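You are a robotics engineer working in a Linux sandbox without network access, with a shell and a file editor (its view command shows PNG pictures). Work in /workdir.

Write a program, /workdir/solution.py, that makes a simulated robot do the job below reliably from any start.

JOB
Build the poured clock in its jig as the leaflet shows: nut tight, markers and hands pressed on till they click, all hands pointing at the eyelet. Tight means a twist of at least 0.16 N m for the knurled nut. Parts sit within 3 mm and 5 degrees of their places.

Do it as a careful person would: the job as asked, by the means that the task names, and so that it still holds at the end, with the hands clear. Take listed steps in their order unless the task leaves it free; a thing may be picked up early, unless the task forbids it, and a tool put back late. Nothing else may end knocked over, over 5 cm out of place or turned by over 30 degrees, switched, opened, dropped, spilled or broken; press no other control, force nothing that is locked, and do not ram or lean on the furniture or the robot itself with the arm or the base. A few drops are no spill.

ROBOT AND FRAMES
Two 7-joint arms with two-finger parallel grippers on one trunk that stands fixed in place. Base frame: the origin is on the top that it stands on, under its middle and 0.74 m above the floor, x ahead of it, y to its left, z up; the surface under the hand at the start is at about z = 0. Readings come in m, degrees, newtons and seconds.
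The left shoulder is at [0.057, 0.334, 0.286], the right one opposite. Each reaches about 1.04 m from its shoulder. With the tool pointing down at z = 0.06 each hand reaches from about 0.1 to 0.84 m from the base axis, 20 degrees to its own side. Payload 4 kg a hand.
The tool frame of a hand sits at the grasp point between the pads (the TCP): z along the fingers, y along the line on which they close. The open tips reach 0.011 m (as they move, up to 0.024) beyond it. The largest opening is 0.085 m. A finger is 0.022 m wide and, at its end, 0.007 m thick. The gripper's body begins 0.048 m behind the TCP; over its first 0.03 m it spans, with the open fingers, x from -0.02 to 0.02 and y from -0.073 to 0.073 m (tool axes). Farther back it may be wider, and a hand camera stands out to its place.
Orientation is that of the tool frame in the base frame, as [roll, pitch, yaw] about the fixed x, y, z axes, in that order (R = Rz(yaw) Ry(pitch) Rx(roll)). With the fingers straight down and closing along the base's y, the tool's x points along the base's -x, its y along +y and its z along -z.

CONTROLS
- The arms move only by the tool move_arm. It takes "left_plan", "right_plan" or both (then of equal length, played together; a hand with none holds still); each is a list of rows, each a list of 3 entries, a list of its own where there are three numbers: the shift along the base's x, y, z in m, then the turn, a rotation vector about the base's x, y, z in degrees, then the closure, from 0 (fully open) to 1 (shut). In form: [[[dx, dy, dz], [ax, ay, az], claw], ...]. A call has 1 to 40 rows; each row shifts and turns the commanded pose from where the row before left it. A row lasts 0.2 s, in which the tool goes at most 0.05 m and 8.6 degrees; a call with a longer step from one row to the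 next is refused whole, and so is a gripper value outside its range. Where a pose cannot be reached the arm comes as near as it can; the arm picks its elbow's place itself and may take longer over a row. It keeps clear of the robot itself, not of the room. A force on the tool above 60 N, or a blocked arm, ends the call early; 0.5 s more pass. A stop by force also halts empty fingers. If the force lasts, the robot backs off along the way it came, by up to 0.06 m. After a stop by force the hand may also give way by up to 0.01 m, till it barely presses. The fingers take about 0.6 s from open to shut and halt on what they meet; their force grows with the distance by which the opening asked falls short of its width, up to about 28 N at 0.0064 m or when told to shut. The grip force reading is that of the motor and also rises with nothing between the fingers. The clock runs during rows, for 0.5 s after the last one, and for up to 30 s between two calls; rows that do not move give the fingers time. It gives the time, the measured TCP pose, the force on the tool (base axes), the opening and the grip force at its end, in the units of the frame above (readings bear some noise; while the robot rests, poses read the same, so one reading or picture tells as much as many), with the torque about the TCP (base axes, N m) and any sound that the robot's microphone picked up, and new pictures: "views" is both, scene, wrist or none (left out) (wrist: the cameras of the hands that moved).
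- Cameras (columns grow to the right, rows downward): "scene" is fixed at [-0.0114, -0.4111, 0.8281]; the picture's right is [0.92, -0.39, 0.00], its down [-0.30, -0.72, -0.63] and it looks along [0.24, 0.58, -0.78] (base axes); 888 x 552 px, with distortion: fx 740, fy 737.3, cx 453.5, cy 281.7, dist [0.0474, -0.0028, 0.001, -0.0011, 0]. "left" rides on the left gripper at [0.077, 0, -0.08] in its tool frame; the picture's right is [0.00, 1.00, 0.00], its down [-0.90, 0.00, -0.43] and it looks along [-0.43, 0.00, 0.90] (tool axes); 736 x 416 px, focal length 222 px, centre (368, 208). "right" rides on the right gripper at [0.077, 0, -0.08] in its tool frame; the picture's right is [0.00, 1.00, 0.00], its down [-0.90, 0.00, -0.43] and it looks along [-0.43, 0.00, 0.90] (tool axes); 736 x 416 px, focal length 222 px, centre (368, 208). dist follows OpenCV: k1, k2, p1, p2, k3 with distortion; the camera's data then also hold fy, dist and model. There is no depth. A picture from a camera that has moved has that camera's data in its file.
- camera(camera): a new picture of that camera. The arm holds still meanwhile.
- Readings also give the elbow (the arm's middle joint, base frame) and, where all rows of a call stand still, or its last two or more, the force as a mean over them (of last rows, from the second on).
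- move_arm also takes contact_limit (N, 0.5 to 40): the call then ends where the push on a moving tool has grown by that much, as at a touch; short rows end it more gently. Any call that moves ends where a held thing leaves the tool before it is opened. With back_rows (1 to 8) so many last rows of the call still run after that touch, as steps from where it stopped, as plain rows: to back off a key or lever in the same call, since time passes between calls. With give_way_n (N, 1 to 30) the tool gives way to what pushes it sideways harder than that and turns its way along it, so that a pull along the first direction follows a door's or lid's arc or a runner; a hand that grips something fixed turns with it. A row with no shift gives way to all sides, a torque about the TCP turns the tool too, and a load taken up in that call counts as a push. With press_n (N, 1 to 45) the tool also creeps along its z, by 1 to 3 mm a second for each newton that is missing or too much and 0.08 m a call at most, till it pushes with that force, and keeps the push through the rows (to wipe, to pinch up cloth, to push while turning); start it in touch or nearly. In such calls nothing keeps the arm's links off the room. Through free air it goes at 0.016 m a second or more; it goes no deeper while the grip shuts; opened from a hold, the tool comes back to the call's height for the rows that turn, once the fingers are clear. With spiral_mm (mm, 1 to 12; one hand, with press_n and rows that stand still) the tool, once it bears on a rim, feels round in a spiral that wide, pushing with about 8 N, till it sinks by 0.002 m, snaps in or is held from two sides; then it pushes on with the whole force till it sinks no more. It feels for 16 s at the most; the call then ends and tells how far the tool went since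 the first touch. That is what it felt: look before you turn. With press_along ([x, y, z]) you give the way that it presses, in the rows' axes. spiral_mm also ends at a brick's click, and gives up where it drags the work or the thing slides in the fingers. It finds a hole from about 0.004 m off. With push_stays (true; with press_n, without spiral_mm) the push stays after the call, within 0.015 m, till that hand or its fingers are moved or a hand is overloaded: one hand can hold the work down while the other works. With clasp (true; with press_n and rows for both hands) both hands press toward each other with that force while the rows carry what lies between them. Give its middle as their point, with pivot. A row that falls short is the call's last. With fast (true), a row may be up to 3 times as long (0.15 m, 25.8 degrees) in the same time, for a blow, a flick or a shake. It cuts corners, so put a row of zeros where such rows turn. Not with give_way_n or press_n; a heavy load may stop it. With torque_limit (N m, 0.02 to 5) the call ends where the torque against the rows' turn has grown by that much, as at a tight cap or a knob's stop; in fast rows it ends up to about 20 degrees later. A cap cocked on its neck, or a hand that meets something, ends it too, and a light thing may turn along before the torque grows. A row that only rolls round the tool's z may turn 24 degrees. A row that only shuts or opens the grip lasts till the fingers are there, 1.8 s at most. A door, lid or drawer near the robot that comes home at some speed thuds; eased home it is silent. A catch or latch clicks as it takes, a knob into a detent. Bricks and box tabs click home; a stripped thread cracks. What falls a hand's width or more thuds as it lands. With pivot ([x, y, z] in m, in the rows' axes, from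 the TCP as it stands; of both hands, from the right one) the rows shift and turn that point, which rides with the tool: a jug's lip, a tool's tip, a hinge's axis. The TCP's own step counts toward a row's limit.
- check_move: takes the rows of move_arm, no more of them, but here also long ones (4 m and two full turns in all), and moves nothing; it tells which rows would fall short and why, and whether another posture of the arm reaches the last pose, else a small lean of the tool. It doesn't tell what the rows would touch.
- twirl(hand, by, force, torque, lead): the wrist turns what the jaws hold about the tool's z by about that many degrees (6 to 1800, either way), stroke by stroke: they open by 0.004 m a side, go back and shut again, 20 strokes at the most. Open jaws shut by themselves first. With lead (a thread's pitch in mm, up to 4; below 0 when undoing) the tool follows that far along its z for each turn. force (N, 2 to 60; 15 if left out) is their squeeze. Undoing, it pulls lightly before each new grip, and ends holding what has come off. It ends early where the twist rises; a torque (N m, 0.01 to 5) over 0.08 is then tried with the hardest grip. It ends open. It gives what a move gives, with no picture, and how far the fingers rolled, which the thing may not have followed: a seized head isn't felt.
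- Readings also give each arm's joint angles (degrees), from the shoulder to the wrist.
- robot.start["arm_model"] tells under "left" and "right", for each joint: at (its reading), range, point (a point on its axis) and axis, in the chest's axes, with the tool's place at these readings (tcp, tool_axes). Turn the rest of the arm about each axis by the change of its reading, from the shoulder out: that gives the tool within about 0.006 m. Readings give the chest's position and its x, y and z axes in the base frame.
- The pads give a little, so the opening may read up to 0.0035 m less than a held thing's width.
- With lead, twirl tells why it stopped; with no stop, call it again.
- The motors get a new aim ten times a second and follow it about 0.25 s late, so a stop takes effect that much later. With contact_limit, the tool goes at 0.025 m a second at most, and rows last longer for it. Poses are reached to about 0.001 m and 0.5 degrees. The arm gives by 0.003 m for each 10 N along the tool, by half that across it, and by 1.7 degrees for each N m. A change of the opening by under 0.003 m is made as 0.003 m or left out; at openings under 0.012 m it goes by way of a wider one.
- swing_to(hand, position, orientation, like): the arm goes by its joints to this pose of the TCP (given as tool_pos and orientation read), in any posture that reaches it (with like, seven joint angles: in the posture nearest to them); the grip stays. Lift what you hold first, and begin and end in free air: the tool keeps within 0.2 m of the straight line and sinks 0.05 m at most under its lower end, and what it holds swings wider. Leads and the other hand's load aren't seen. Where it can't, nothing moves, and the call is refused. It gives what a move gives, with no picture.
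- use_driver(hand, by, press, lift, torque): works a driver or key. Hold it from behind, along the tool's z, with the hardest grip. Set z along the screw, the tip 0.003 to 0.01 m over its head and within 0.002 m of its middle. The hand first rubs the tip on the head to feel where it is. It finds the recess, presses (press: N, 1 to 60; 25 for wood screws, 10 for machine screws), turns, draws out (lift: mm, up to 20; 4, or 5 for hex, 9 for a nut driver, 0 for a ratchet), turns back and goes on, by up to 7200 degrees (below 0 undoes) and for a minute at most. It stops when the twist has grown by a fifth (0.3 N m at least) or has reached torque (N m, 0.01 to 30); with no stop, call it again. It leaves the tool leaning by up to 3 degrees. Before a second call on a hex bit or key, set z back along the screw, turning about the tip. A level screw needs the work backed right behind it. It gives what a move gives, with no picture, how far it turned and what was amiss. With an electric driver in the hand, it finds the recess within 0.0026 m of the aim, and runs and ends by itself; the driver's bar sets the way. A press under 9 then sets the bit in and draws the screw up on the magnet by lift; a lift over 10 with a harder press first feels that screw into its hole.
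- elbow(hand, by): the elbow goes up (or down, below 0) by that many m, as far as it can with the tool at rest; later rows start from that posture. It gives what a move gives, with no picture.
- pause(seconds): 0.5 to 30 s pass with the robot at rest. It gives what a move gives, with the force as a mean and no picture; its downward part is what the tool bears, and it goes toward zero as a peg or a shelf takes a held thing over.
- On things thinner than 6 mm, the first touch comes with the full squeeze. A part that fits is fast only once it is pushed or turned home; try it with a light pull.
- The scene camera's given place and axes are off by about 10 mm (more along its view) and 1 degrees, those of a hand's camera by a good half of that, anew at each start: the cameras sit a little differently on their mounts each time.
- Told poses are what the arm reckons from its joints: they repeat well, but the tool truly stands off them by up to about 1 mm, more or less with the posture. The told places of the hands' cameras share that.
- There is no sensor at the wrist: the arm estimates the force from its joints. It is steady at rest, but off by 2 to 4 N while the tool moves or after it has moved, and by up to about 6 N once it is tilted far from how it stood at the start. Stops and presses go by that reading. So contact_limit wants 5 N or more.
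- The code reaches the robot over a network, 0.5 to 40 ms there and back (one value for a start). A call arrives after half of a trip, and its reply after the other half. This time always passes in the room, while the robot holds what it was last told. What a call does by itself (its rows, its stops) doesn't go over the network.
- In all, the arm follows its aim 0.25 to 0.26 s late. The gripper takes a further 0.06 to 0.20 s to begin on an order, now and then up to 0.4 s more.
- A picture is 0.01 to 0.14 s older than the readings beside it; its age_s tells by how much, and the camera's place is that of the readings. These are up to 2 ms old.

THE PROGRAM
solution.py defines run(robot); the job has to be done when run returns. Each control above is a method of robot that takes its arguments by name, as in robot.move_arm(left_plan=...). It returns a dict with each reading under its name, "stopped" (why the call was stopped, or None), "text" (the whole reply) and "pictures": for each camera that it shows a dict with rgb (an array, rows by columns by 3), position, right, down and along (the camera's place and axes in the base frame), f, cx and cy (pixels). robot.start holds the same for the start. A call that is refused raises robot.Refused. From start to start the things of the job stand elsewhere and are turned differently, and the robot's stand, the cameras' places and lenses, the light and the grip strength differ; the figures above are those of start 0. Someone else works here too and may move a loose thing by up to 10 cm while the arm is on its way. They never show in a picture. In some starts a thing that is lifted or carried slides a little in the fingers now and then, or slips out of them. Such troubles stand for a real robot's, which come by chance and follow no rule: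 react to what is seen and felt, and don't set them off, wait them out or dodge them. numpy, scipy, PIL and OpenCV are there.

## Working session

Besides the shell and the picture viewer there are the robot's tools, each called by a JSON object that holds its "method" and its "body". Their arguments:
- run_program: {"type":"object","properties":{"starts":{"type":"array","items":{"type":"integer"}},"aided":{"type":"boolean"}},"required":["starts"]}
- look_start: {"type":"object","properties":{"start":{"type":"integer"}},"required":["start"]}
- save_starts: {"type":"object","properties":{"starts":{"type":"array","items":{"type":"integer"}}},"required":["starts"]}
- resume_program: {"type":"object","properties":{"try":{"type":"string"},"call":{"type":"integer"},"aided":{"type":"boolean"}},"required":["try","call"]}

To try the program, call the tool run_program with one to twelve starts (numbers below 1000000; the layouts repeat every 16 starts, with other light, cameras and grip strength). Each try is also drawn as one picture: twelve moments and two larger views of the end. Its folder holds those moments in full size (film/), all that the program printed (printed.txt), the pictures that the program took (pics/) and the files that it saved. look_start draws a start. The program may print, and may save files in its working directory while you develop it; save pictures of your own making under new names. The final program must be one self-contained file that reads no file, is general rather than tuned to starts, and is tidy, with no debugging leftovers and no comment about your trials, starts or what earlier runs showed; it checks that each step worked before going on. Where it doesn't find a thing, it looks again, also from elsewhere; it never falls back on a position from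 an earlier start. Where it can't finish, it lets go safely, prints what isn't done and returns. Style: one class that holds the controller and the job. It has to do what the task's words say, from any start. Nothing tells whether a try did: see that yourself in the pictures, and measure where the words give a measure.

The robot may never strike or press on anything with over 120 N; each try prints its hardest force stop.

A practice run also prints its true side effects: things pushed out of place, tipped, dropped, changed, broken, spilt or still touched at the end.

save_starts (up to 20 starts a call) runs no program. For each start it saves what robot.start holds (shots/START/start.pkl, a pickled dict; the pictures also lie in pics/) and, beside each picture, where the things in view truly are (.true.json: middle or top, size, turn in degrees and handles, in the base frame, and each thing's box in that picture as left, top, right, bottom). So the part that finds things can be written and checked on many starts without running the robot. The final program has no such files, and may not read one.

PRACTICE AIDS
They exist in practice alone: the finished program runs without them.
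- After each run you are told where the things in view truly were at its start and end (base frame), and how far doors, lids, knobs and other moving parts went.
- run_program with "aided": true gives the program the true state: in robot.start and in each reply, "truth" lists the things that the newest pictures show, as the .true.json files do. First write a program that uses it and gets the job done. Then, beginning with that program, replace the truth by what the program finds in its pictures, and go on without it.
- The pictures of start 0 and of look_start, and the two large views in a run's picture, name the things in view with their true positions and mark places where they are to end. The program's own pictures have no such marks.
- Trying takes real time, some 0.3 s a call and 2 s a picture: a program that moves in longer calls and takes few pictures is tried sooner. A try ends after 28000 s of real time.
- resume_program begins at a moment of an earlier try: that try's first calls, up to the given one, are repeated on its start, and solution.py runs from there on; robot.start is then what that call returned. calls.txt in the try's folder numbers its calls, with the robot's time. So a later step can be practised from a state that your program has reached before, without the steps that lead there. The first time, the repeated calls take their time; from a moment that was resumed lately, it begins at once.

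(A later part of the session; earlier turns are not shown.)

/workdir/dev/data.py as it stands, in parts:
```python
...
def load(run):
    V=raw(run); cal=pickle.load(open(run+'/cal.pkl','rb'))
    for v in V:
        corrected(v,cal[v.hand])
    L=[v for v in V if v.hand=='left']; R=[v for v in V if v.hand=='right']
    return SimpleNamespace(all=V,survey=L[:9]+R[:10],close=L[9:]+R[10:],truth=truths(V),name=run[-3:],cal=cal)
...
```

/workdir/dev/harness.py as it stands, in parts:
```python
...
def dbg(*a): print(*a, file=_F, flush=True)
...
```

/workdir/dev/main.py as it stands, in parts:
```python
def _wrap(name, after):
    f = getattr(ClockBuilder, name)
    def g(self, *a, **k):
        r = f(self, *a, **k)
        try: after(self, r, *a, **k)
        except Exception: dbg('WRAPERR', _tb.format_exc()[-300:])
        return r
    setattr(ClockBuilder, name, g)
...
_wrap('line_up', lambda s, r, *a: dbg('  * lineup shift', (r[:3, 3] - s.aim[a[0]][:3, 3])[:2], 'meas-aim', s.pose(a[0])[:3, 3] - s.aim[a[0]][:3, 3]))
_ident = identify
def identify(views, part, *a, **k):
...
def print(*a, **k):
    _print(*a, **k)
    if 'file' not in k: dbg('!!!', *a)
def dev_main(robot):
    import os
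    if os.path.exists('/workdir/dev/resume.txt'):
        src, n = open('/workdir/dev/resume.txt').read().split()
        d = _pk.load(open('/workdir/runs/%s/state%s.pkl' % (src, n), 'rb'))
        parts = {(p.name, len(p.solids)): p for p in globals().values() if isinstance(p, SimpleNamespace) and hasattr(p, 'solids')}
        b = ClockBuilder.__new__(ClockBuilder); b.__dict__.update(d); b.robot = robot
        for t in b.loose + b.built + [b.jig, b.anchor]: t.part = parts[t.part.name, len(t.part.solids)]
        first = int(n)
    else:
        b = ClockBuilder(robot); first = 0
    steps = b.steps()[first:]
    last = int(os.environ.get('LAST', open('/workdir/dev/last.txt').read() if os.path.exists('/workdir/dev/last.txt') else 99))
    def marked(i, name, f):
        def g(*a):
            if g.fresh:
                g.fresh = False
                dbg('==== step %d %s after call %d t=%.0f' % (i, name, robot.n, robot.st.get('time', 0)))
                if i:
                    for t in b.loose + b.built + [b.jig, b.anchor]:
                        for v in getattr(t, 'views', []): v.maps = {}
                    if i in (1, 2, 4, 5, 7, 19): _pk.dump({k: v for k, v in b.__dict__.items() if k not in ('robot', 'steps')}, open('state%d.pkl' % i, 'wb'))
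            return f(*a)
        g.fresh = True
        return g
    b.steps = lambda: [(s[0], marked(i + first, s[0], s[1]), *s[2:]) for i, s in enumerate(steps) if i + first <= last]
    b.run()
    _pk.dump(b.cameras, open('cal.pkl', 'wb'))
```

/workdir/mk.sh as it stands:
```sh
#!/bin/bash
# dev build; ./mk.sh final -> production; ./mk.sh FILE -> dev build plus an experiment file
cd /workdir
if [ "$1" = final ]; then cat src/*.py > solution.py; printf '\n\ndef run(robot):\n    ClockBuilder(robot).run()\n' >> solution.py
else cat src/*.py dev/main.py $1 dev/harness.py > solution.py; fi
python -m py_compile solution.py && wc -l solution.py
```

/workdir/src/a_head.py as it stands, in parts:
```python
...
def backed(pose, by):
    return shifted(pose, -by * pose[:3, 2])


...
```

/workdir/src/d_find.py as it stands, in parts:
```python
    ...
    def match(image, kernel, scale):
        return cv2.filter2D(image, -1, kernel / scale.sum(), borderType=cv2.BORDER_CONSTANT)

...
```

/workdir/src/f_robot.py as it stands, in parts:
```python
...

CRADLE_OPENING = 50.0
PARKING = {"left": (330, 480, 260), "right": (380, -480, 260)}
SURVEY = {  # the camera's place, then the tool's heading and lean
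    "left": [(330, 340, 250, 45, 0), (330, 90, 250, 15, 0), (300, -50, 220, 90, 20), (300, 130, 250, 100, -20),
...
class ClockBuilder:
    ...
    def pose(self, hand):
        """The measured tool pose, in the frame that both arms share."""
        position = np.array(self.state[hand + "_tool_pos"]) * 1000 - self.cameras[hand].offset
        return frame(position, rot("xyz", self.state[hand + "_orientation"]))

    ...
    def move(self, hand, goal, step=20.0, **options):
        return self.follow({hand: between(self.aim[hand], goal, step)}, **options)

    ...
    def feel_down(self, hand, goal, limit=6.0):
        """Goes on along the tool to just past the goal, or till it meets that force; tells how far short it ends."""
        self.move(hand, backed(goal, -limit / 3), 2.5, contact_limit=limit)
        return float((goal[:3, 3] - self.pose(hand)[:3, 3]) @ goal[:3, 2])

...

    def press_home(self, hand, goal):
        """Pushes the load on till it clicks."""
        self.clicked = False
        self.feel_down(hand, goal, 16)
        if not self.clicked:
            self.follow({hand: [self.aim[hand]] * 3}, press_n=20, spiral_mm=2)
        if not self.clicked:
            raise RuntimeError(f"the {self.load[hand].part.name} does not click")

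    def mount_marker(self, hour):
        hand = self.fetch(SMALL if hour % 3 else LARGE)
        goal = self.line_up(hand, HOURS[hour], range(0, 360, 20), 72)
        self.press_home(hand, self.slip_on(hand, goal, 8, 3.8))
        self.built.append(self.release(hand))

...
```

```bash
cd /workdir && grep -E "held|lineup|short|trace|!!!" runs/023_start7/dbg.txt | cut -c1-120 | sed 's/  \* //' | head -110
```

```text
held large marker d [ 1.1  0.  -0. ] dyaw 0.0 q0.34 at [386.5   1.1  79.3] TRUE [388.   1.  80.] tilt1 yaw-110.0
lineup shift [1. 1.] meas-aim [ 0.3 -0.2 -0.1]
short 0.9 () False
trace 1 [ 0.2 -0.9  0.8] [-1.6 -1.7  2.1] False
trace 2 [ 0.3 -0.9  0.7] [-2.  -1.6  4.1] False
trace 3 [ 0.4 -0.9  0.7] [-2.5 -1.2  6.3] False
trace 4 [ 0.5 -0.8  0.6] [-1.7 -1.5  8. ] False
trace 5 [ 0.5 -0.8  0.6] [-2.1 -1.2 10.1] False
trace 6 [ 0.6 -0.8  0.6] [-2.7 -0.8 12.3] False
trace 7 [ 0.6 -0.8  0.5] [-3.2 -0.5 14.3] False
trace 8 [ 0.3 -0.7 -0.7] [-3.2 -0.2 15.1] True
held large marker d [-0.9  0.  -0. ] dyaw -0.0 q0.38 at [314.3 -72.2  79.3] TRUE [315. -73.  79.] tilt4 yaw-133.0
lineup shift [ 0.1 -1.4] meas-aim [-0.2  0.1 -0.1]
short 4.9 () True
short 1.2 () True
trace 1 [ 1.1 -0.8  1.1] [0.1 0.7 2. ] False
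trace 2 [ 1.2 -0.9  0.9] [0.  0.9 3.7] False
trace 3 [ 1.3 -0.9  0.8] [-0.4  1.5  5.9] False
trace 4 [ 1.1 -0.9  0.8] [0.6 1.4 7.6] False
trace 5 [ 1.1 -1.2  0.6] [-1.1  2.2  9.8] False
trace 6 [ 1.  -1.1  0.5] [-0.1  2.2 11.4] False
trace 7 [ 1.  -1.1  0.5] [-0.1  2.3 11.5] False
trace 8 [ 0.7 -0.7 -0.5] [-3.   3.6 14.8] True
held large marker d [-0.7  0.   0. ] dyaw -0.0 q0.32 at [240.9   1.   79.1] TRUE [242.   1.  79.] tilt0 yaw-89.0
lineup shift [-1.  -2.1] meas-aim [ 0.6  0.1 -0.2]
short 1.2 () True
trace 1 [ 0.4 -0.7  1.1] [-0.4  1.2  2. ] False
trace 2 [ 0.5 -0.8  1.1] [-0.7  1.4  4.5] False
trace 3 [ 0.6 -0.9  1. ] [-1.1  1.9  7. ] False
trace 4 [ 0.7 -1.1  1. ] [-1.4  2.4  9.6] False
trace 5 [ 0.6 -1.1  0.9] [-0.5  2.6 11.8] False
trace 6 [ 0.6 -1.1  0.8] [-0.9  3.  14.2] False
trace 7 [ 0.5 -0.9  0.1] [-1.4  3.2 13.8] True
held large marker d [-0.3 -0.  -0. ] dyaw -0.0 q0.30 at [312.9  76.2  79.1] TRUE [314.  76.  79.] tilt1 yaw-89.0
lineup shift [-0.8 -0.7] meas-aim [ 0.3  0.5 -0.2]
short 1.1 () True
trace 1 [ 0.7 -0.6  1. ] [ 1.2 -2.3  1.4] False
trace 2 [ 0.7 -0.6  1. ] [ 0.8 -2.1  4. ] False
trace 3 [ 0.7 -0.6  0.9] [0.6 0.  6.9] False
trace 4 [ 0.7 -0.6  0.9] [-0.2 -1.   9.2] False
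trace 5 [ 0.8 -0.6  0.8] [-0.5  0.9 12. ] False
trace 6 [ 1.2 -0.8  0. ] [-1.5 -1.  12.3] True
held small marker d [-0.4  0.   0. ] dyaw -0.0 q0.43 at [377.7 -35.1  79.2] TRUE [378. -36.  78.] tilt0 yaw-173.0
lineup shift [ 0.9 -0.1] meas-aim [ 0.1 -0.2 -0.2]
short 2.1 () True
trace 1 [ 0.7 -0.4  1.6] [-0.8  1.6  2.7] False
trace 2 [ 0.8 -0.4  1.6] [-1.5  1.3  4.7] False
trace 3 [ 0.7 -0.4  1.5] [-0.5  0.9  6.3] False
trace 4 [ 0.8 -0.4  1.5] [-2.6  1.9  8.8] False
trace 5 [ 0.9 -0.4  1.5] [-1.6  1.6 10.3] False
trace 6 [ 0.9 -0.4  1.4] [-1.9  1.9 12.3] False
trace 7 [ 1.  -0.4  1.4] [-2.4  2.1 14.3] False
trace 8 [ 1.  -0.3  0.7] [-2.6  2.4 16.3] True
held small marker d [-0.4 -0.  -0. ] dyaw -0.0 q0.05 at [351.2 -61.2  78.4] TRUE [351. -63.  79.] tilt4 yaw10.0
lineup shift [ 0.9 -0.9] meas-aim [ 0.3  0.5 -0.7]
short 1.4 () True
trace 1 [ 0.6 -0.1  1.3] [-0.7  0.8  2. ] False
trace 2 [ 0.4 -0.   1.2] [0.7 0.7 4.1] False
trace 3 [ 0.6 -0.1  1.1] [-1.1  1.7  6.5] False
trace 4 [ 0.6 -0.   1. ] [-0.2  1.5  8.1] False
trace 5 [ 0.4 -0.1  0.9] [-0.2  2.3 10. ] False
trace 6 [ 0.9 -0.   0.3] [-1.8  3.6 12.6] False
trace 7 [ 0.2  0.1 -0.4] [-2.   3.1 13.3] True
held small marker d [-0.5 -0.   0. ] dyaw 0.0 q0.03 at [277.1 -62.8  79.1] TRUE [277. -64.  79.] tilt4 yaw-74.0
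lineup shift [ 0.3 -0.8] meas-aim [ 0.2  0.  -0.2]
short 1.3 () True
trace 1 [1.2 0.1 1.2] [2.6 0.2 1.3] False
trace 2 [ 1.2 -0.1  1. ] [3.2 2.4 4.4] False
trace 3 [ 1.2 -0.   1. ] [2.5 1.7 6.3] False
trace 4 [ 1.2 -0.   0.9] [2.  2.1 8.5] False
trace 5 [1.4 0.2 0.7] [ 1.8  2.6 10.7] False
trace 6 [ 1.   0.2 -0.4] [ 1.5  2.  11.3] True
held small marker d [-1.2  0.   0. ] dyaw 0.0 q0.15 at [249.4 -35.7  79.1] TRUE [250. -37.  79.] tilt0 yaw-89.0
lineup shift [-0.1 -0.2] meas-aim [ 0.2 -0.2 -0.2]
short 1.1 () True
trace 1 [1.6 0.2 1. ] [0.9 1.6 2.3] False
trace 2 [1.6 0.2 1. ] [0.3 0.6 4.2] False
trace 3 [1.6 0.2 0.9] [-0.1  1.1  6.6] False
trace 4 [1.7 0.1 0.9] [-0.5  1.5  8.9] False
trace 5 [ 1.7 -0.   0.8] [-0.8  1.9 11.2] False
trace 6 [ 1.8  0.1 -0.1] [ 2.3  2.1 11. ] True
!!! The clock is built.
```

```bash
cd /workdir
python - <<'E'
p='src/f_robot.py'; s=open(p).read()
old=s[s.index("    def press_home"):s.index("    def mount_marker")]
new='''    def press_home(self, hand, goal):
        """Pushes the load on, harder each time, till it clicks."""
        self.clicked = False
        for force in (18, 23, 28):
            self.move(hand, backed(goal, -force / STIFFNESS), 1.5)
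            if self.clicked:
                break
        self.move(hand, self.pose(hand), 3)
        if not self.clicked:
            raise RuntimeError(f"the {self.load[hand].part.name} does not click")

'''
s=s.replace(old,new)
s=s.replace("self.move(hand, backed(goal, -limit / 3), 2.5, contact_limit=limit)","self.move(hand, backed(goal, -limit / 3), 2.5, contact_limit=limit)")
s=s.replace("CRADLE_OPENING = 50.0\n","CRADLE_OPENING = 50.0\nSTIFFNESS = 2.1  # of an arm along its tool, in N per mm\n")
open(p,'w').write(s)
p='dev/main.py'; s=open(p).read()
s=s.replace("_ident = identify","""_lu = {}
_wrap('line_up', lambda s, r, *a: _lu.update(goal=r))
_wrap('press_home', lambda s, r, h, g: dbg('  * home', h, s.load[h].part.name, 'tool-goal(tool axes)', (np.linalg.inv(_lu['goal']) @ s.pose(h))[:3, 3], 'base', s.pose(h)[:3, 3] - _lu['goal'][:3, 3]))
_ident = identify""")
open(p,'w').write(s)
E
rm dev/resume.txt dev/last.txt; ./mk.sh
```

```text
1453 solution.py
```

{"method": "run_program", "body": {"starts": [0,1,2,3,4], "aided": true}}

```text
start 0: the program ran to its end; ended at 577 s after 441 calls; force stops 0; side effects: none; picture: runs/024_start0/film.png
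truly, at the start (base frame, m): clock movement middle [0.476, 0.229, 0.027], turned 13.0 degrees; poured clock face middle [0.26, 0.285, 0.048], turned -99.0 degrees; rubber washer middle [0.43, -0.066, 0.018], turned -113.0 degrees; steel washer middle [0.409, -0.113, 0.017], turned -113.0 degrees; large hour marker middle [0.147, 0.091, 0.008], turned 172.0 degrees; small hour marker middle [0.28, -0.081, 0.016], turned -90.0 degrees; small hour marker middle [0.191, -0.129, 0.008], turned -71.0 degrees; large hour marker middle [0.182, 0.0, 0.008], turned 153.0 degrees; small hour marker middle [0.359, -0.009, 0.008], turned 158.0 degrees; small hour marker middle [0.242, -0.081, 0.016], turned -90.0 degrees; large hour marker middle [0.092, -0.01, 0.008], turned -142.0 degrees; small hour marker middle [0.318, -0.157, 0.016], turned -90.0 degrees; small hour marker middle [0.145, 0.001, 0.008], turned 3.0 degrees; large hour marker middle [0.318, -0.081, 0.016], turned -90.0 degrees; small hour marker middle [0.121, -0.09, 0.008], turned -78.0 degrees; knurled nut middle [0.388, -0.161, 0.02], turned -113.0 degrees
truly, at the end (base frame, m): clock movement middle [0.316, 0.099, 0.055], turned 90.0 degrees; poured clock face middle [0.315, 0.099, 0.05], turned -89.0 degrees; steel washer middle [0.316, 0.099, 0.054], turned -112.0 degrees; large hour marker middle [0.291, 0.043, 0.061], turned 40.0 degrees; small hour marker middle [0.28, -0.081, 0.016], turned -90.0 degrees; small hour marker middle [0.191, -0.129, 0.008], turned -71.0 degrees; large hour marker middle [0.389, 0.101, 0.055], turned -141.0 degrees; small hour marker middle [0.359, -0.009, 0.008], turned 158.0 degrees; small hour marker middle [0.242, -0.081, 0.016], turned -90.0 degrees;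 large hour marker middle [0.092, -0.01, 0.008], turned -142.0 degrees; small hour marker middle [0.318, -0.157, 0.016], turned -90.0 degrees; small hour marker middle [0.145, 0.001, 0.008], turned 3.0 degrees; large hour marker middle [0.318, -0.081, 0.016], turned -90.0 degrees; small hour marker middle [0.121, -0.09, 0.008], turned -78.0 degrees; knurled nut middle [0.316, 0.099, 0.058], turned -141.0 degrees; hour hand middle [0.458, 0.149, 0.017], turned -89.0 degrees
Trying again: the large marker left the fingers.
Trying again: the large marker does not go on.
Gave up: the large marker left the fingers. Not done: marker 3, marker 6, marker 9, marker 1, marker 2, marker 4, marker 5, marker 7, marker 8, marker 10, marker 11, hour hand, minute hand, second hand.

start 1: the program ran to its end; ended at 610 s after 508 calls; force stops 0; side effects: none; picture: runs/024_start1/film.png
truly, at the start (base frame, m): clock movement middle [0.407, 0.206, 0.027], turned 92.0 degrees; poured clock face middle [0.244, 0.195, 0.048], turned -71.0 degrees; rubber washer middle [0.411, -0.21, 0.018], turned -62.0 degrees; steel washer middle [0.435, -0.256, 0.017], turned -62.0 degrees; large hour marker middle [0.164, -0.228, 0.008], turned 53.0 degrees; small hour marker middle [0.18, -0.031, 0.008], turned 12.0 degrees; small hour marker middle [0.318, -0.269, 0.016], turned -90.0 degrees; large hour marker middle [0.017, -0.168, 0.008], turned -137.0 degrees; small hour marker middle [0.467, -0.103, 0.008], turned 142.0 degrees; small hour marker middle [0.142, -0.144, 0.008], turned -131.0 degrees; large hour marker middle [0.28, -0.269, 0.016], turned -90.0 degrees; small hour marker middle [0.304, -0.336, 0.008], turned 15.0 degrees; small hour marker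 middle [0.191, -0.147, 0.008], turned -128.0 degrees; large hour marker middle [0.189, -0.084, 0.008], turned 138.0 degrees; small hour marker middle [0.242, -0.269, 0.016], turned -90.0 degrees; small hour marker middle [0.092, -0.186, 0.008], turned 157.0 degrees
truly, at the end (base frame, m): clock movement middle [0.314, -0.049, 0.055], turned 90.0 degrees; poured clock face middle [0.389, -0.235, 0.022], turned -33.0 degrees; rubber washer middle [0.314, -0.049, 0.046], turned -62.0 degrees; large hour marker middle [0.164, -0.228, 0.008], turned 53.0 degrees; small hour marker middle [0.18, -0.031, 0.008], turned 12.0 degrees; small hour marker middle [0.253, -0.315, 0.022], turned -12.0 degrees; large hour marker middle [0.017, -0.168, 0.008], turned -137.0 degrees; small hour marker middle [0.467, -0.103, 0.008], turned 142.0 degrees; small hour marker middle [0.142, -0.144, 0.008], turned -131.0 degrees; large hour marker middle [0.28, -0.269, 0.016], turned -90.0 degrees; small hour marker middle [0.304, -0.336, 0.008], turned 15.0 degrees; small hour marker middle [0.191, -0.147, 0.008], turned -128.0 degrees; large hour marker middle [0.121, -0.021, 0.008], turned 138.0 degrees; small hour marker middle [0.242, -0.269, 0.016], turned -90.0 degrees; small hour marker middle [0.092, -0.186, 0.008], turned 157.0 degrees; knurled nut middle [0.46, -0.301, 0.02], turned -62.0 degrees
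Trying again: the face left the hands.
Trying again: a face was not found.
Trying again: a face was not found.
Trying again: a face was not found.
Gave up: a face was not found. Not done: face, steel washer, nut, marker 12, marker 3, marker 6, marker 9, marker 1, marker 2, marker 4, marker 5, marker 7, marker 8, marker 10, marker 11, hour hand, minute hand, second hand.

start 2: the program ran to its end; ended at 366 s after 279 calls; force stops 0; side effects: none; picture: runs/024_start2/film.png
truly, at the start (base frame, m): clock movement middle [0.474, 0.228, 0.027], turned 110.0 degrees; poured clock face middle [0.278, 0.18, 0.048], turned -108.0 degrees; rubber washer middle [0.447, -0.119, 0.018], turned -67.0 degrees; steel washer middle [0.468, -0.167, 0.017], turned -67.0 degrees; large hour marker middle [0.176, -0.075, 0.008], turned 35.0 degrees; small hour marker middle [0.309, -0.101, 0.008], turned -50.0 degrees; small hour marker middle [0.317, -0.182, 0.016], turned -12.0 degrees; large hour marker middle [0.12, -0.209, 0.008], turned -168.0 degrees; small hour marker middle [0.373, -0.104, 0.008], turned -59.0 degrees; small hour marker middle [0.161, -0.119, 0.008], turned 95.0 degrees; large hour marker middle [0.28, -0.219, 0.016], turned -90.0 degrees; small hour marker middle [0.374, -0.198, 0.008], turned 5.0 degrees; small hour marker middle [0.28, -0.143, 0.016], turned -90.0 degrees; large hour marker middle [0.362, -0.152, 0.008], turned -85.0 degrees; small hour marker middle [0.242, -0.219, 0.016], turned -90.0 degrees; small hour marker middle [0.28, -0.257, 0.016], turned -90.0 degrees
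truly, at the end (base frame, m): clock movement middle [0.315, 0.001, 0.055], turned -180.0 degrees; poured clock face middle [0.278, 0.18, 0.048], turned -108.0 degrees; rubber washer middle [0.315, 0.001, 0.046], turned -67.0 degrees; steel washer middle [0.468, -0.167, 0.017], turned -67.0 degrees; large hour marker middle [0.176, -0.075, 0.008], turned 35.0 degrees; small hour marker middle [0.421, 0.161, 0.008], turned -123.0 degrees; small hour marker middle [0.317, -0.182, 0.016], turned -12.0 degrees; large hour marker middle [0.12, -0.209, 0.008], turned -168.0 degrees; small hour marker middle [0.373, -0.104, 0.008], turned -59.0 degrees; small hour marker middle [0.161, -0.119, 0.008], turned 95.0 degrees; large hour marker middle [0.28, -0.219, 0.016], turned -90.0 degrees; small hour marker middle [0.374, -0.198, 0.008], turned 5.0 degrees; small hour marker middle [0.28, -0.143, 0.016], turned -90.0 degrees; large hour marker middle [0.362, -0.152, 0.008], turned -85.0 degrees; small hour marker middle [0.242, -0.219, 0.016], turned -90.0 degrees; small hour marker middle [0.28, -0.257, 0.016], turned -90.0 degrees
Trying again: a large marker was not found.
Trying again: the fingers missed the small marker.
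Trying again: the rubber washer does not sit right.
Trying again: the fingers missed the rubber washer.
Trying again: the fingers missed the rubber washer.
Trying again: the fingers missed the rubber washer.
Gave up: the fingers missed the rubber washer. Not done: rubber washer, face, steel washer, nut, marker 12, marker 3, marker 6, marker 9, marker 1, marker 2, marker 4, marker 5, marker 7, marker 8, marker 10, marker 11, hour hand, minute hand, second hand.

start 3: the program ran to its end; ended at 165 s after 122 calls; force stops 0; side effects: none; picture: runs/024_start3/film.png
truly, at the start (base frame, m): clock movement middle [0.445, 0.237, 0.027], turned -35.0 degrees; poured clock face middle [0.232, 0.176, 0.048], turned -63.0 degrees; rubber washer middle [0.468, -0.167, 0.018], turned -88.0 degrees; steel washer middle [0.469, -0.219, 0.017], turned -88.0 degrees; large hour marker middle [0.161, -0.116, 0.008], turned 178.0 degrees; small hour marker middle [0.28, -0.231, 0.016], turned -90.0 degrees; small hour marker middle [0.473, -0.098, 0.008], turned 170.0 degrees; large hour marker middle [0.133, -0.296, 0.008], turned 93.0 degrees; small hour marker middle [0.375, -0.195, 0.008], turned -123.0 degrees; small hour marker middle [0.162, -0.156, 0.008], turned -151.0 degrees; large hour marker middle [0.28, -0.269, 0.016], turned -90.0 degrees; small hour marker middle [0.277, -0.365, 0.006], turned 180.0 degrees; small hour marker middle [0.124, -0.132, 0.008], turned -101.0 degrees; large hour marker middle [0.318, -0.231, 0.016], turned -90.0 degrees; small hour marker middle [0.242, -0.269, 0.016], turned -90.0 degrees; small hour marker middle [0.367, -0.277, 0.008], turned 87.0 degrees
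truly, at the end (base frame, m): clock movement middle [0.445, 0.237, 0.027], turned -35.0 degrees; poured clock face middle [0.232, 0.176, 0.048], turned -63.0 degrees; rubber washer middle [0.468, -0.167, 0.018], turned -88.0 degrees; steel washer middle [0.469, -0.219, 0.017], turned -88.0 degrees; large hour marker middle [0.161, -0.116, 0.008], turned 178.0 degrees; small hour marker middle [0.28, -0.231, 0.016], turned -90.0 degrees; small hour marker middle [0.473, -0.098, 0.008], turned 170.0 degrees; large hour marker middle [0.133, -0.296, 0.008], turned 93.0 degrees; small hour marker middle [0.375, -0.195, 0.008], turned -123.0 degrees; small hour marker middle [0.162, -0.156, 0.008], turned -151.0 degrees; large hour marker middle [0.28, -0.269, 0.016], turned -90.0 degrees; small hour marker middle [0.277, -0.365, 0.006], turned 180.0 degrees; small hour marker middle [0.124, -0.132, 0.008], turned -101.0 degrees; large hour marker middle [0.318, -0.231, 0.016], turned -90.0 degrees; small hour marker middle [0.242, -0.269, 0.016], turned -90.0 degrees; small hour marker middle [0.367, -0.277, 0.008], turned 87.0 degrees
Trying again: the fingers met something beside the small marker.
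Trying again: a place is out of reach.
Trying again: a place is out of reach.
Trying again: a place is out of reach.
Gave up: a place is out of reach. Not done: standing the markers up, movement, rubber washer, face, steel washer, nut, marker 12, marker 3, marker 6, marker 9, marker 1, marker 2, marker 4, marker 5, marker 7, marker 8, marker 10, marker 11, hour hand, minute hand, second hand.

start 4: the program ran to its end; ended at 248 s after 175 calls; force stops 0; side effects: none; picture: runs/024_start4/film.png
truly, at the start (base frame, m): clock movement middle [0.362, 0.389, 0.027], turned -57.0 degrees; poured clock face middle [0.33, 0.231, 0.048], turned -84.0 degrees; rubber washer middle [0.475, -0.075, 0.018], turned -94.0 degrees; steel washer middle [0.471, -0.127, 0.017], turned -94.0 degrees; large hour marker middle [0.149, 0.032, 0.008], turned 49.0 degrees; small hour marker middle [0.088, 0.009, 0.008], turned -97.0 degrees; small hour marker middle [0.323, -0.168, 0.016], turned -91.0 degrees; large hour marker middle [0.285, -0.205, 0.016], turned -10.0 degrees; small hour marker middle [0.325, -0.092, 0.016], turned -91.0 degrees; small hour marker middle [0.085, -0.049, 0.008], turned 19.0 degrees; large hour marker middle [0.135, -0.098, 0.008], turned 171.0 degrees; small hour marker middle [0.323, -0.206, 0.016], turned -91.0 degrees; small hour marker middle [0.283, -0.042, 0.008], turned -109.0 degrees; large hour marker middle [0.324, -0.13, 0.016], turned -91.0 degrees; small hour marker middle [0.182, -0.054, 0.008], turned 60.0 degrees; small hour marker middle [0.182, -0.165, 0.008], turned -128.0 degrees
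truly, at the end (base frame, m): clock movement middle [0.315, 0.05, 0.055], turned 0.0 degrees; poured clock face middle [0.33, 0.231, 0.048], turned -84.0 degrees; rubber washer middle [0.315, 0.05, 0.046], turned -154.0 degrees; steel washer middle [0.471, -0.127, 0.017], turned -94.0 degrees; large hour marker middle [0.149, 0.032, 0.008], turned 49.0 degrees; small hour marker middle [0.088, 0.009, 0.008], turned -97.0 degrees; small hour marker middle [0.323, -0.168, 0.016], turned -91.0 degrees; large hour marker middle [0.285, -0.205, 0.016], turned -10.0 degrees; small hour marker middle [0.325, -0.092, 0.016], turned -91.0 degrees; small hour marker middle [0.085, -0.049, 0.008], turned 19.0 degrees; large hour marker middle [0.135, -0.098, 0.008], turned 171.0 degrees; small hour marker middle [0.323, -0.206, 0.016], turned -91.0 degrees; small hour marker middle [0.18, 0.156, 0.008], turned 107.0 degrees; large hour marker middle [0.324, -0.13, 0.016], turned -91.0 degrees; small hour marker middle [0.182, -0.054, 0.008], turned 60.0 degrees; small hour marker middle [0.182, -0.165, 0.008], turned -128.0 degrees
Trying again: the rubber washer does not sit right.
Trying again: the fingers missed the rubber washer.
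Trying again: the fingers missed the rubber washer.
Trying again: the fingers missed the rubber washer.
Gave up: the fingers missed the rubber washer. Not done: rubber washer, face, steel washer, nut, marker 12, marker 3, marker 6, marker 9, marker 1, marker 2, marker 4, marker 5, marker 7, marker 8, marker 10, marker 11, hour hand, minute hand, second hand.
```

```bash
cd /workdir && cat > lg.py <<'E'
#!/usr/bin/env python
"""lg.py RUN FROM TO [-q]: log lines between call numbers; lg.py RUN : steps and mishaps"""
import sys,re,glob
r=sys.argv[1]; d=glob.glob('/workdir/runs/%s*'%r.replace('_','_start') if 'start' not in r else '/workdir/runs/'+r)
d=sorted(d,key=len)[0]
L=open(d+'/dbg.txt').read().split('\n'); n=0
a,b=(int(sys.argv[2]),int(sys.argv[3])) if len(sys.argv)>3 else (None,None)
for l in L:
    m=re.match(r'#(\d+)',l)
    if m: n=int(m.group(1))
    if a is None:
        if l.startswith('!!!') or l.startswith(('REAL','Trace')) or 'Error' in l: print(n,l[:130])
        elif l.startswith('===='): print(l[10:].replace('after call','@'),end=' | ')
    elif a<=n<=b:
        if '-q' not in sys.argv: l=re.sub(r' q\[[^]]*\]','',l)
        if '-s' in sys.argv and m: continue
        l=re.sub(r'stopped in row (\d+) \((\w)\w+ hand\): ',r'STOP\1\2 ',l).replace('the force on the tool changed by as much as','F').replace('np.float64','').replace('move_ ','').replace("'contact_limit'",'cl')
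        print(re.sub(r' +',' ',l)[:190])
E
chmod +x lg.py; for s in 0 1 2 3 4; do ./lg.py 024_$s; echo; done; ./lg.py 024_0 285 345
```

```text
0 finding the kit @ 0 t=0 | 1 standing the markers up @ 85 t=105 | 2 movement @ 85 t=105 | 3 rubber washer @ 100 t=152 | 4 face @ 115 t=170 | 5 steel washer @ 137 t=199 | 6 nut @ 162 t=232 | 7 marker 12 @ 277 t=402 | 8 marker 3 @ 296 t=424 | 308 !!! Trying again: the large marker left the fingers.
436 !!! Trying again: the large marker does not go on.
439 !!! Gave up: the large marker left the fingers. Not done: marker 3, marker 6, marker 9, marker 1, marker 2, marker 4, marker 5, ma
441 REAL 637 s, cpu 68 s, 72 pics

0 finding the kit @ 0 t=0 | 1 standing the markers up @ 85 t=110 | 2 movement @ 172 t=231 | 3 rubber washer @ 187 t=251 | 4 face @ 217 t=282 | 234 !!! Trying again: the face left the hands.
320 !!! Trying again: a face was not found.
382 !!! Trying again: a face was not found.
444 !!! Trying again: a face was not found.
506 !!! Gave up: a face was not found. Not done: face, steel washer, nut, marker 12, marker 3, marker 6, marker 9, marker 1, marker 2,
508 REAL 578 s, cpu 96 s, 144 pics

0 finding the kit @ 0 t=0 | 1 standing the markers up @ 89 t=107 | 182 !!! Trying again: a large marker was not found.
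190 !!! Trying again: the fingers missed the small marker.
2 movement @ 215 t=298 | 3 rubber washer @ 230 t=316 | 245 !!! Trying again: the rubber washer does not sit right.
253 !!! Trying again: the fingers missed the rubber washer.
261 !!! Trying again: the fingers missed the rubber washer.
269 !!! Trying again: the fingers missed the rubber washer.
277 !!! Gave up: the fingers missed the rubber washer. Not done: rubber washer, face, steel washer, nut, marker 12, marker 3, marker 6
279 REAL 374 s, cpu 70 s, 68 pics

0 finding the kit @ 0 t=0 | 1 standing the markers up @ 85 t=100 | 92 !!! Trying again: the fingers met something beside the small marker.
99 !!! Trying again: a place is out of reach.
106 !!! Trying again: a place is out of reach.
113 !!! Trying again: a place is out of reach.
120 !!! Gave up: a place is out of reach. Not done: standing the markers up, movement, rubber washer, face, steel washer, nut, marker 
122 REAL 238 s, cpu 63 s, 28 pics

0 finding the kit @ 0 t=0 | 1 standing the markers up @ 85 t=103 | 2 movement @ 109 t=172 | 3 rubber washer @ 126 t=197 | 141 !!! Trying again: the rubber washer does not sit right.
149 !!! Trying again: the fingers missed the rubber washer.
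157 !!! Trying again: the fingers missed the rubber washer.
165 !!! Trying again: the fingers missed the rubber washer.
173 !!! Gave up: the fingers missed the rubber washer. Not done: rubber washer, face, steel washer, nut, marker 12, marker 3, marker 6
175 REAL 277 s, cpu 55 s, 38 pics

#286 t414 l [389.1 99.7 103.5] [-180 0 -150] w15.9 F[ 1.2 -1.7 0.3] 
 * over left [388.5 100.2 79.3] h30 lean0 cost0.4
#287 cam l
 * held large marker d [ 0.8 -0. -0. ] dyaw -0.0 q0.33 at [387.6 100.2 79.3] TRUE [389. 100. 79.] tilt0 yaw-142.0
 * lineup shift [-0.1 0.6] meas-aim [-0.2 0.2 -0.1]
#288 t415 l [389.1 100.8 87.5] [ 180 0 -149] w15.9 F[ 1.9 -2.4 1.6] 
#289 t416 l [389.7 99.8 84.9] [ 180 0 -149] w15.9 F[ 0.9 -1.4 0.7] {cl: 6.0} ['STOP4l F was asked; the commanded pose now li']
 * short 5.2 () False
#290 t417 l [389.7 100.2 87.1] [-180 0 -149] w15.9 F[ 1.4 -0.9 0.2] 
#291 t418 l [389.7 99.9 86.3] [ 180 0 -149] w15.9 F[ 1.5 -1.9 0.3] 
#292 t419 l [389.6 100.2 83.4] [ 180 0 -149] w15.9 F[ 2. -1.9 0.1] {cl: 6.0} ['STOP3l F was asked; the commanded pose now li']
 * short 3.7 () False
#293 t421 l [389.8 100.5 79.1] [ 180 0 -149] w15.5 F[-5.2 1.5 21.5] ['heard: snap']
#294 t422 l [389.8 100.5 79. ] [ 180 0 -149] w15.5 F[-1.4 -1. 2.6] 
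 * home left large marker tool-goal(tool axes) [-0.7 0. 0.7] base [ 0.6 0.4 -0.7]
#295 t423 l [390.7 100.1 78.9] [ 180 0 -149] w24.8 F[ 1.1 -1.4 1.7] 
#296 t424 l [390.6 100.2 139.8] [ 180 0 -149] w24.8 F[-0.1 -2. 1.9] 
==== step 8 marker 3 after call 296 t=424
#298 t428 l [330.9 479.9 260.4] [-180 0 -90] w85.1 F[ 1.4 -2.1 2.2] 
 * over left [330. 480. 260.] h90 lean0 cost0.3
#300 t436 r [146.3 90. 92.9] [-180 0 180] w24.4 F[-1.3 0.1 0.3] 
#301 t437 r [146.4 90. 92.9] [-180 0 180] w24.4 F[-1.3 0.1 0.1] 
 * over right mount [146.3 90.5 31.7] h0 lean0 cost1.2
#302 cam r
 * confirm large marker [146.3 90.5 10. ] ax[-0. -0. 1.] yaw-0.2 q0.68 -> (array([-0.4, 0.1, -0. ]), (0.69)) TRUE [147. 91. 8.] tilt0 yaw172.0
#303 t438 r [146.7 90.5 55.1] [-180 0 -180] w24.4 F[-1.6 0.1 0.3] 
#304 t440 r [146. 90.4 33.2] [-180 0 -180] w24.4 F[-1.5 -1. 0.2] {cl: 6} 
#305 t441 r [146. 90.4 33.2] [-180 0 -180] w15.5 F[-1.5 -1. 0.6] 
#306 t442 r [146.4 90.2 94.1] [-180 0 -180] w15.5 F[-0.8 -0.4 -0.3] 
#308 t444 r [295.2 33.2 136.7] [180 0 164] w0.0 F[-1.7 1.1 0.6] ['STOP8r the held thing left the tool; the commanded pose is now the measured one']
!!! Trying again: the large marker left the fingers.
#309 t445 r [295.5 32.7 187.1] [180 0 163] w0.0 F[-0.2 0. 0.5] 
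#311 t447 r [295.3 33.5 141.7] [-180 0 177] w85.1 F[-0.1 -0.3 1. ] 
 * over right [295.2 33.2 140. ] h-3 lean0 cost0.1
#312 cam r
#314 t450 r [295.7 33.3 141.9] [-180 0 97] w85.1 F[-1.3 -0.2 1.1] 
 * over right [295.2 33.2 140. ] h-83 lean0 cost0.2
#315 cam r
#317 t452 r [295.1 33.3 141.6] [-180 0 17] w85.1 F[-0.8 -0.9 -0.2] 
 * over right [295.2 33.2 140. ] h-163 lean0 cost0.5
#318 cam r
#320 t455 r [295.4 33.5 141.9] [-180 0 -63] w85.1 F[-1.6 -0.5 1.3] 
 * over right [295.2 33.2 140. ] h-243 lean0 cost0.5
#321 cam r
#323 t460 r [ 378.9 -480.3 261.8] [180 0 -60] w85.1 F[0.4 0.6 0.1] 
 * over right [ 380. -480. 260.] h-240 lean0 cost0.0
#325 t462 l [385.4 393.7 169.8] [-180 0 -135] w85.1 F[-0.1 -0.5 2.4] 
#326 cam l
#328 t465 l [405.1 108.6 170.4] [ 180 0 -165] w85.1 F[ 1.6 -0.2 1.3] 
#329 cam l
#331 t473 l [301.7 47.9 170.6] [-180 20 -90] w85.1 F[ 0.8 -2.1 2.1] 
#332 cam l
#334 t475 l [292.4 173.8 147.6] [180 -20 -80] w85.1 F[ 1.3 -2.5 0.6] 
#335 cam l
#337 t478 l [185. 11.6 169.9] [180 0 -10] w85.1 F[ 1.9 -0.6 1.8] 
#338 cam l
#340 t481 l [347.2 129.5 122.8] [180 -15 0] w85.1 F[ 1.7 -1.9 3.2] 
#341 cam l
#343 t483 l [236. 228.8 193.1] [180 15 0] w85.1 F[ 1.9 -2.3 1.4] 
#344 cam l
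```

```bash
cd /workdir && ./lg.py 024_0 385 441 | grep -v "^#.* cam" | cut -c1-150| awk 'NR<22 || NR>58'; echo; ./lg.py 024_1 217 240; echo; ./lg.py 024_2 236 253
```

```text
 * confirm large marker [264.6 1.9 10. ] ax[0. 0. 1.] yaw-0.1 q0.47 -> (array([-0.3, -1.3, -0. ]), (0.39)) TRUE [265. 4. 7.] tilt43 yaw-179.0
#386 t524 r [262.9 -5.2 55.5] [-180 0 -105] w24.4 F[-2.2 0.1 0.6] 
#387 t526 r [262.5 -4.4 33.5] [-180 0 -105] w24.4 F[-0.6 -0.5 1.6] {cl: 6} 
#388 t527 r [262.5 -4.3 33.8] [-180 0 -105] w15.5 F[-0.7 1. 1.2] 
#389 t528 r [262.7 -4.5 93.9] [-180 0 -105] w15.5 F[-1.6 -1.1 0.2] 
#391 t531 r [319.4 22.1 105.5] [180 0 -44] w15.5 F[-0.5 -0.8 1.5] 
 * over right [319.3 21.8 79.5] h-224 lean0 cost0.2
 * held large marker d [ 4.3 0. -0. ] dyaw -0.0 q0.45 at [318.6 22.8 79.5] TRUE [313. 28. 79.] tilt44 yaw-119.0
 * lineup shift [-2.3 1.9] meas-aim [0.1 0.2 0. ]
#393 t532 r [317.2 23.4 89.3] [180 0 -44] w15.5 F[-0.7 0.1 -0.4] 
#394 t533 r [317.1 23.2 86.7] [180 0 -44] w15.5 F[-1.6 -0.7 2.4] {cl: 6.0} ['STOP3r F was asked; the commanded pose now l']
 * short 5.2 () True
#395 t534 r [317.3 23.2 87.8] [180 0 -44] w15.5 F[-0.3 0. 1.3] 
#396 t535 r [318.2 24.2 88. ] [-180 0 -43] w15.5 F[-0.2 0.3 -0.8] 
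#397 t536 r [318.5 24.3 86.7] [-180 0 -43] w15.5 F[-1.6 -1.5 1.4] {cl: 6.0} ['STOP3r F was asked; the commanded pose now l']
 * short 5.2 () True
#398 t537 r [318.5 24.3 87.9] [-180 0 -43] w15.5 F[-1.2 -0.1 0.8] 
#399 t537 r [317.5 24.6 88. ] [-180 0 -43] w15.5 F[-1.3 0.3 0.6] 
#400 t538 r [317.4 24.6 87.1] [-180 0 -44] w15.5 F[-1.2 0. -0.6] {cl: 6.0} ['STOP3r F was asked; the commanded pose now l']
 * short 5.6 () True
#401 t539 r [317.3 24.3 88.1] [-180 0 -44] w15.5 F[-0.5 0.1 -1.6] 
#430 t565 r [315.1 22.5 86.7] [-180 0 -44] w15.5 F[-1.8 -0.7 1.2] {cl: 6.0} ['STOP3r F was asked; the commanded pose now l']
 * short 5.2 () True
#431 t566 r [315.2 22.6 87.8] [-180 0 -44] w15.5 F[-0.7 0.1 0.4] 
#432 t567 r [317.1 21.8 88. ] [-180 -1 -44] w15.5 F[-2.8 0.8 0.8] 
#433 t568 r [317.3 22.5 86.7] [-180 -1 -44] w15.5 F[-1.2 0.1 0.8] {cl: 6.0} ['STOP3r F was asked; the commanded pose now l']
 * short 5.2 () True
#434 t568 r [317.1 22.3 87.8] [-180 -1 -44] w15.5 F[-0.7 0.2 0.2] 
#435 t569 r [318. 21.9 87.9] [-180 0 -44] w15.5 F[-0.6 -0.2 0.4] 
#436 t570 r [318.3 21.8 86.6] [-180 0 -44] w15.5 F[-0.6 -1.5 1.3] {cl: 6.0} ['STOP3r F was asked; the commanded pose now l']
 * short 5.1 () True
!!! Trying again: the large marker does not go on.
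#437 t572 r [318.2 22.4 136.8] [-180 0 -44] w15.5 F[-0.5 -0.9 0.3] 
#439 t573 r [255.2 45.2 136.7] [-180 0 -32] w0.0 F[ 0.2 -0.1 1. ] ['STOP4r the held thing left the tool; the commanded pose is now the measured one']
!!! Gave up: the large marker left the fingers. Not done: marker 3, marker 6, marker 9, marker 1, marker 2, marker 4, marker 5, marker 7, marker 8, ma
#441 t577 r [ 379.6 -480.3 261.9] [-180 0 -30] w0.0 F[-1.4 0.9 0.9] 
REAL 637 s, cpu 68 s, 72 pics


#217 cam r
 * seated rubber washer [314.6 -48.5 44. ] ax[0. 0. 1.] yaw0.0 q0.55 TRUE [314. -49. 46.] tilt0 yaw-62.0
==== step 4 face after call 217 t=282
#219 t286 r [ 378.9 -480.1 260.9] [-180 0 30] w84.7 F[0.1 2. 0.5] 
 * over right [ 380. -480. 260.] h-150 lean0 cost0.0
#221 t289 l [322. 257.7 117.8] [180 0 39] w49.9 F[ 0.4 0.2 -0.3] 
 * over left [322.5 259.3 57.8] h-141 lean0 cost1.4
#223 t294 r [165.4 132.1 118.8] [180 0 39] w49.9 F[-0.1 1.5 -0.1] 
 * over right [164.9 131.4 57.8] h-141 lean0 cost0.0
#225 cam l
#226 cam r
 * ident face [243.9 195.1 45. ] ax[-0. -0. 1.] yaw18.9 q0.56 tilt 0.0
#227 t295 l [321.3 257.6 57.7] [-180 0 39] w49.9 F[-0.4 -0.2 0. ] r [164.7 131.2 58.9] [180 0 39] w49.9 F[1.7 1.7 1.7] 
#228 t296 l [319.1 255.5 57.8] [-180 0 39] w49.9 F[ 0.2 1. -0.8] r [168.3 134.1 59.7] [180 0 39] w49.9 F[0.8 2.2 0.4] 
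#229 t297 l [319. 254.6 58.1] [180 0 39] w49.9 F[ 2.7 4.1 -0.6] r [168.2 134.2 59.4] [180 0 39] w49.9 F[-1.5 -0.5 1.4] 
#230 t298 l [318.8 254.1 58.5] [180 0 39] w49.9 F[ 4.4 6.3 -0.2] r [168.2 134.2 59.2] [180 0 39] w49.9 F[-4.4 -3.6 2.8] 
#231 t298 l [319.1 253.5 58.4] [180 -1 39] w49.9 F[ 7.5 10.3 0.2] r [168.2 134. 58.9] [180 0 39] w50.4 F[-7.1 -6.2 3.9] 
#232 t304 l [405.1 -16.4 101.7] [180 0 20] w50.4 F[9. 3.6 0.6] r [224.3 -82.6 100.9] [180 1 20] w49.9 F[-7.4 -1.5 -0.7] 
#233 cam l
#234 cam r
 * ident face [316.3 -48.4 87.6] ax[-0. 0. 1.] yaw0.0 q0.28 tilt 0.0
!!! Trying again: the face left the hands.
#235 t305 l [401. -17.2 151.7] [180 0 20] w50.4 F[ 4.6 1.1 -1.3] 
#236 t307 r [223.8 -81.7 150.3] [180 1 20] w49.9 F[-9. -0.8 -1.2] 
#238 t311 r [ 382.9 -478.7 264. ] [-180 0 30] w85.2 F[-0.7 0.9 1.2] 
 * over right [ 380. -480. 260.] h-150 lean0 cost0.0
#240 t313 l [319.1 256.9 116.7] [-180 0 39] w49.9 F[-0.6 0.4 0.2] 
 * over left [322.5 259.3 57.8] h-141 lean0 cost0.4

#236 t322 l [ 448.3 -118.9 38.3] [180 0 23] w27.2 F[-1.9 -0.8 0.8] 
#237 t324 l [ 447.8 -117.6 98.7] [180 0 23] w27.2 F[-1.8 0.9 -2.6] 
#239 t326 l [313.8 0.9 117.1] [180 0 23] w27.2 F[ 0.3 0.9 -2. ] 
 * over left [314.4 -0.9 65.6] h-157 lean0 cost22.6
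#240 cam l
 * held rubber washer d [-0.9 0. -0. ] dyaw 0.0 q0.63 at [313.7 -0.3 96.3] TRUE [314. 1. 98.] tilt6 yaw-67.0
 * lineup shift [1.2 0.2] meas-aim [-0.1 0.4 -0.1]
#241 t327 l [314.8 0.3 108.2] [180 0 23] w27.2 F[-1.6 0.3 -0.8] 
#242 t331 l [315.5 0.6 67.7] [180 0 23] w27.2 F[-0.9 0.7 -0.1] {cl: 6.0} ['STOP18l F was asked; the commanded pose now l']
 * short 1.4 () False
#243 t332 l [315.5 0.6 67.6] [180 0 23] w36.4 F[-0.8 0.5 -0.6] 
#244 t333 l [315.2 0.6 127.2] [180 0 23] w36.4 F[-1.5 1.7 -1.9] 
#245 cam l
!!! Trying again: the rubber washer does not sit right.
#246 t335 l [315.2 1. 177.9] [180 0 23] w36.4 F[-0.4 0.5 -1.7] 
#248 t336 l [315. 0.7 130.5] [-180 0 23] w36.4 F[-2.3 0.4 -1.8] 
 * over left mount [315.4 -0.6 69.3] h-157 lean0 cost0.0
#249 cam l
 * confirm rubber washer [315.4 -0.6 45.4] ax[0. 0. 1.] yaw0.5 q0.00 -> (array([1. , 0.9, 0. ]), (0.81)) TRUE [315. 0. 46.] tilt0 yaw-67.0
#250 t337 l [316.3 0.8 91.6] [-180 0 23] w36.4 F[-1.9 1.5 -1.6] 
#251 t339 l [316.3 1. 69.9] [180 0 23] w36.4 F[-2.6 0.2 -0.6] {cl: 6} 
#252 t340 l [316.5 0.9 70.8] [180 0 23] w23.6 F[-2.3 -0.1 0.8] 
#253 t341 l [316.5 1. 69.5] [180 0 23] w36.8 F[-2.6 0. -1.4] 
!!! Trying again: the fingers missed the rubber washer.
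```

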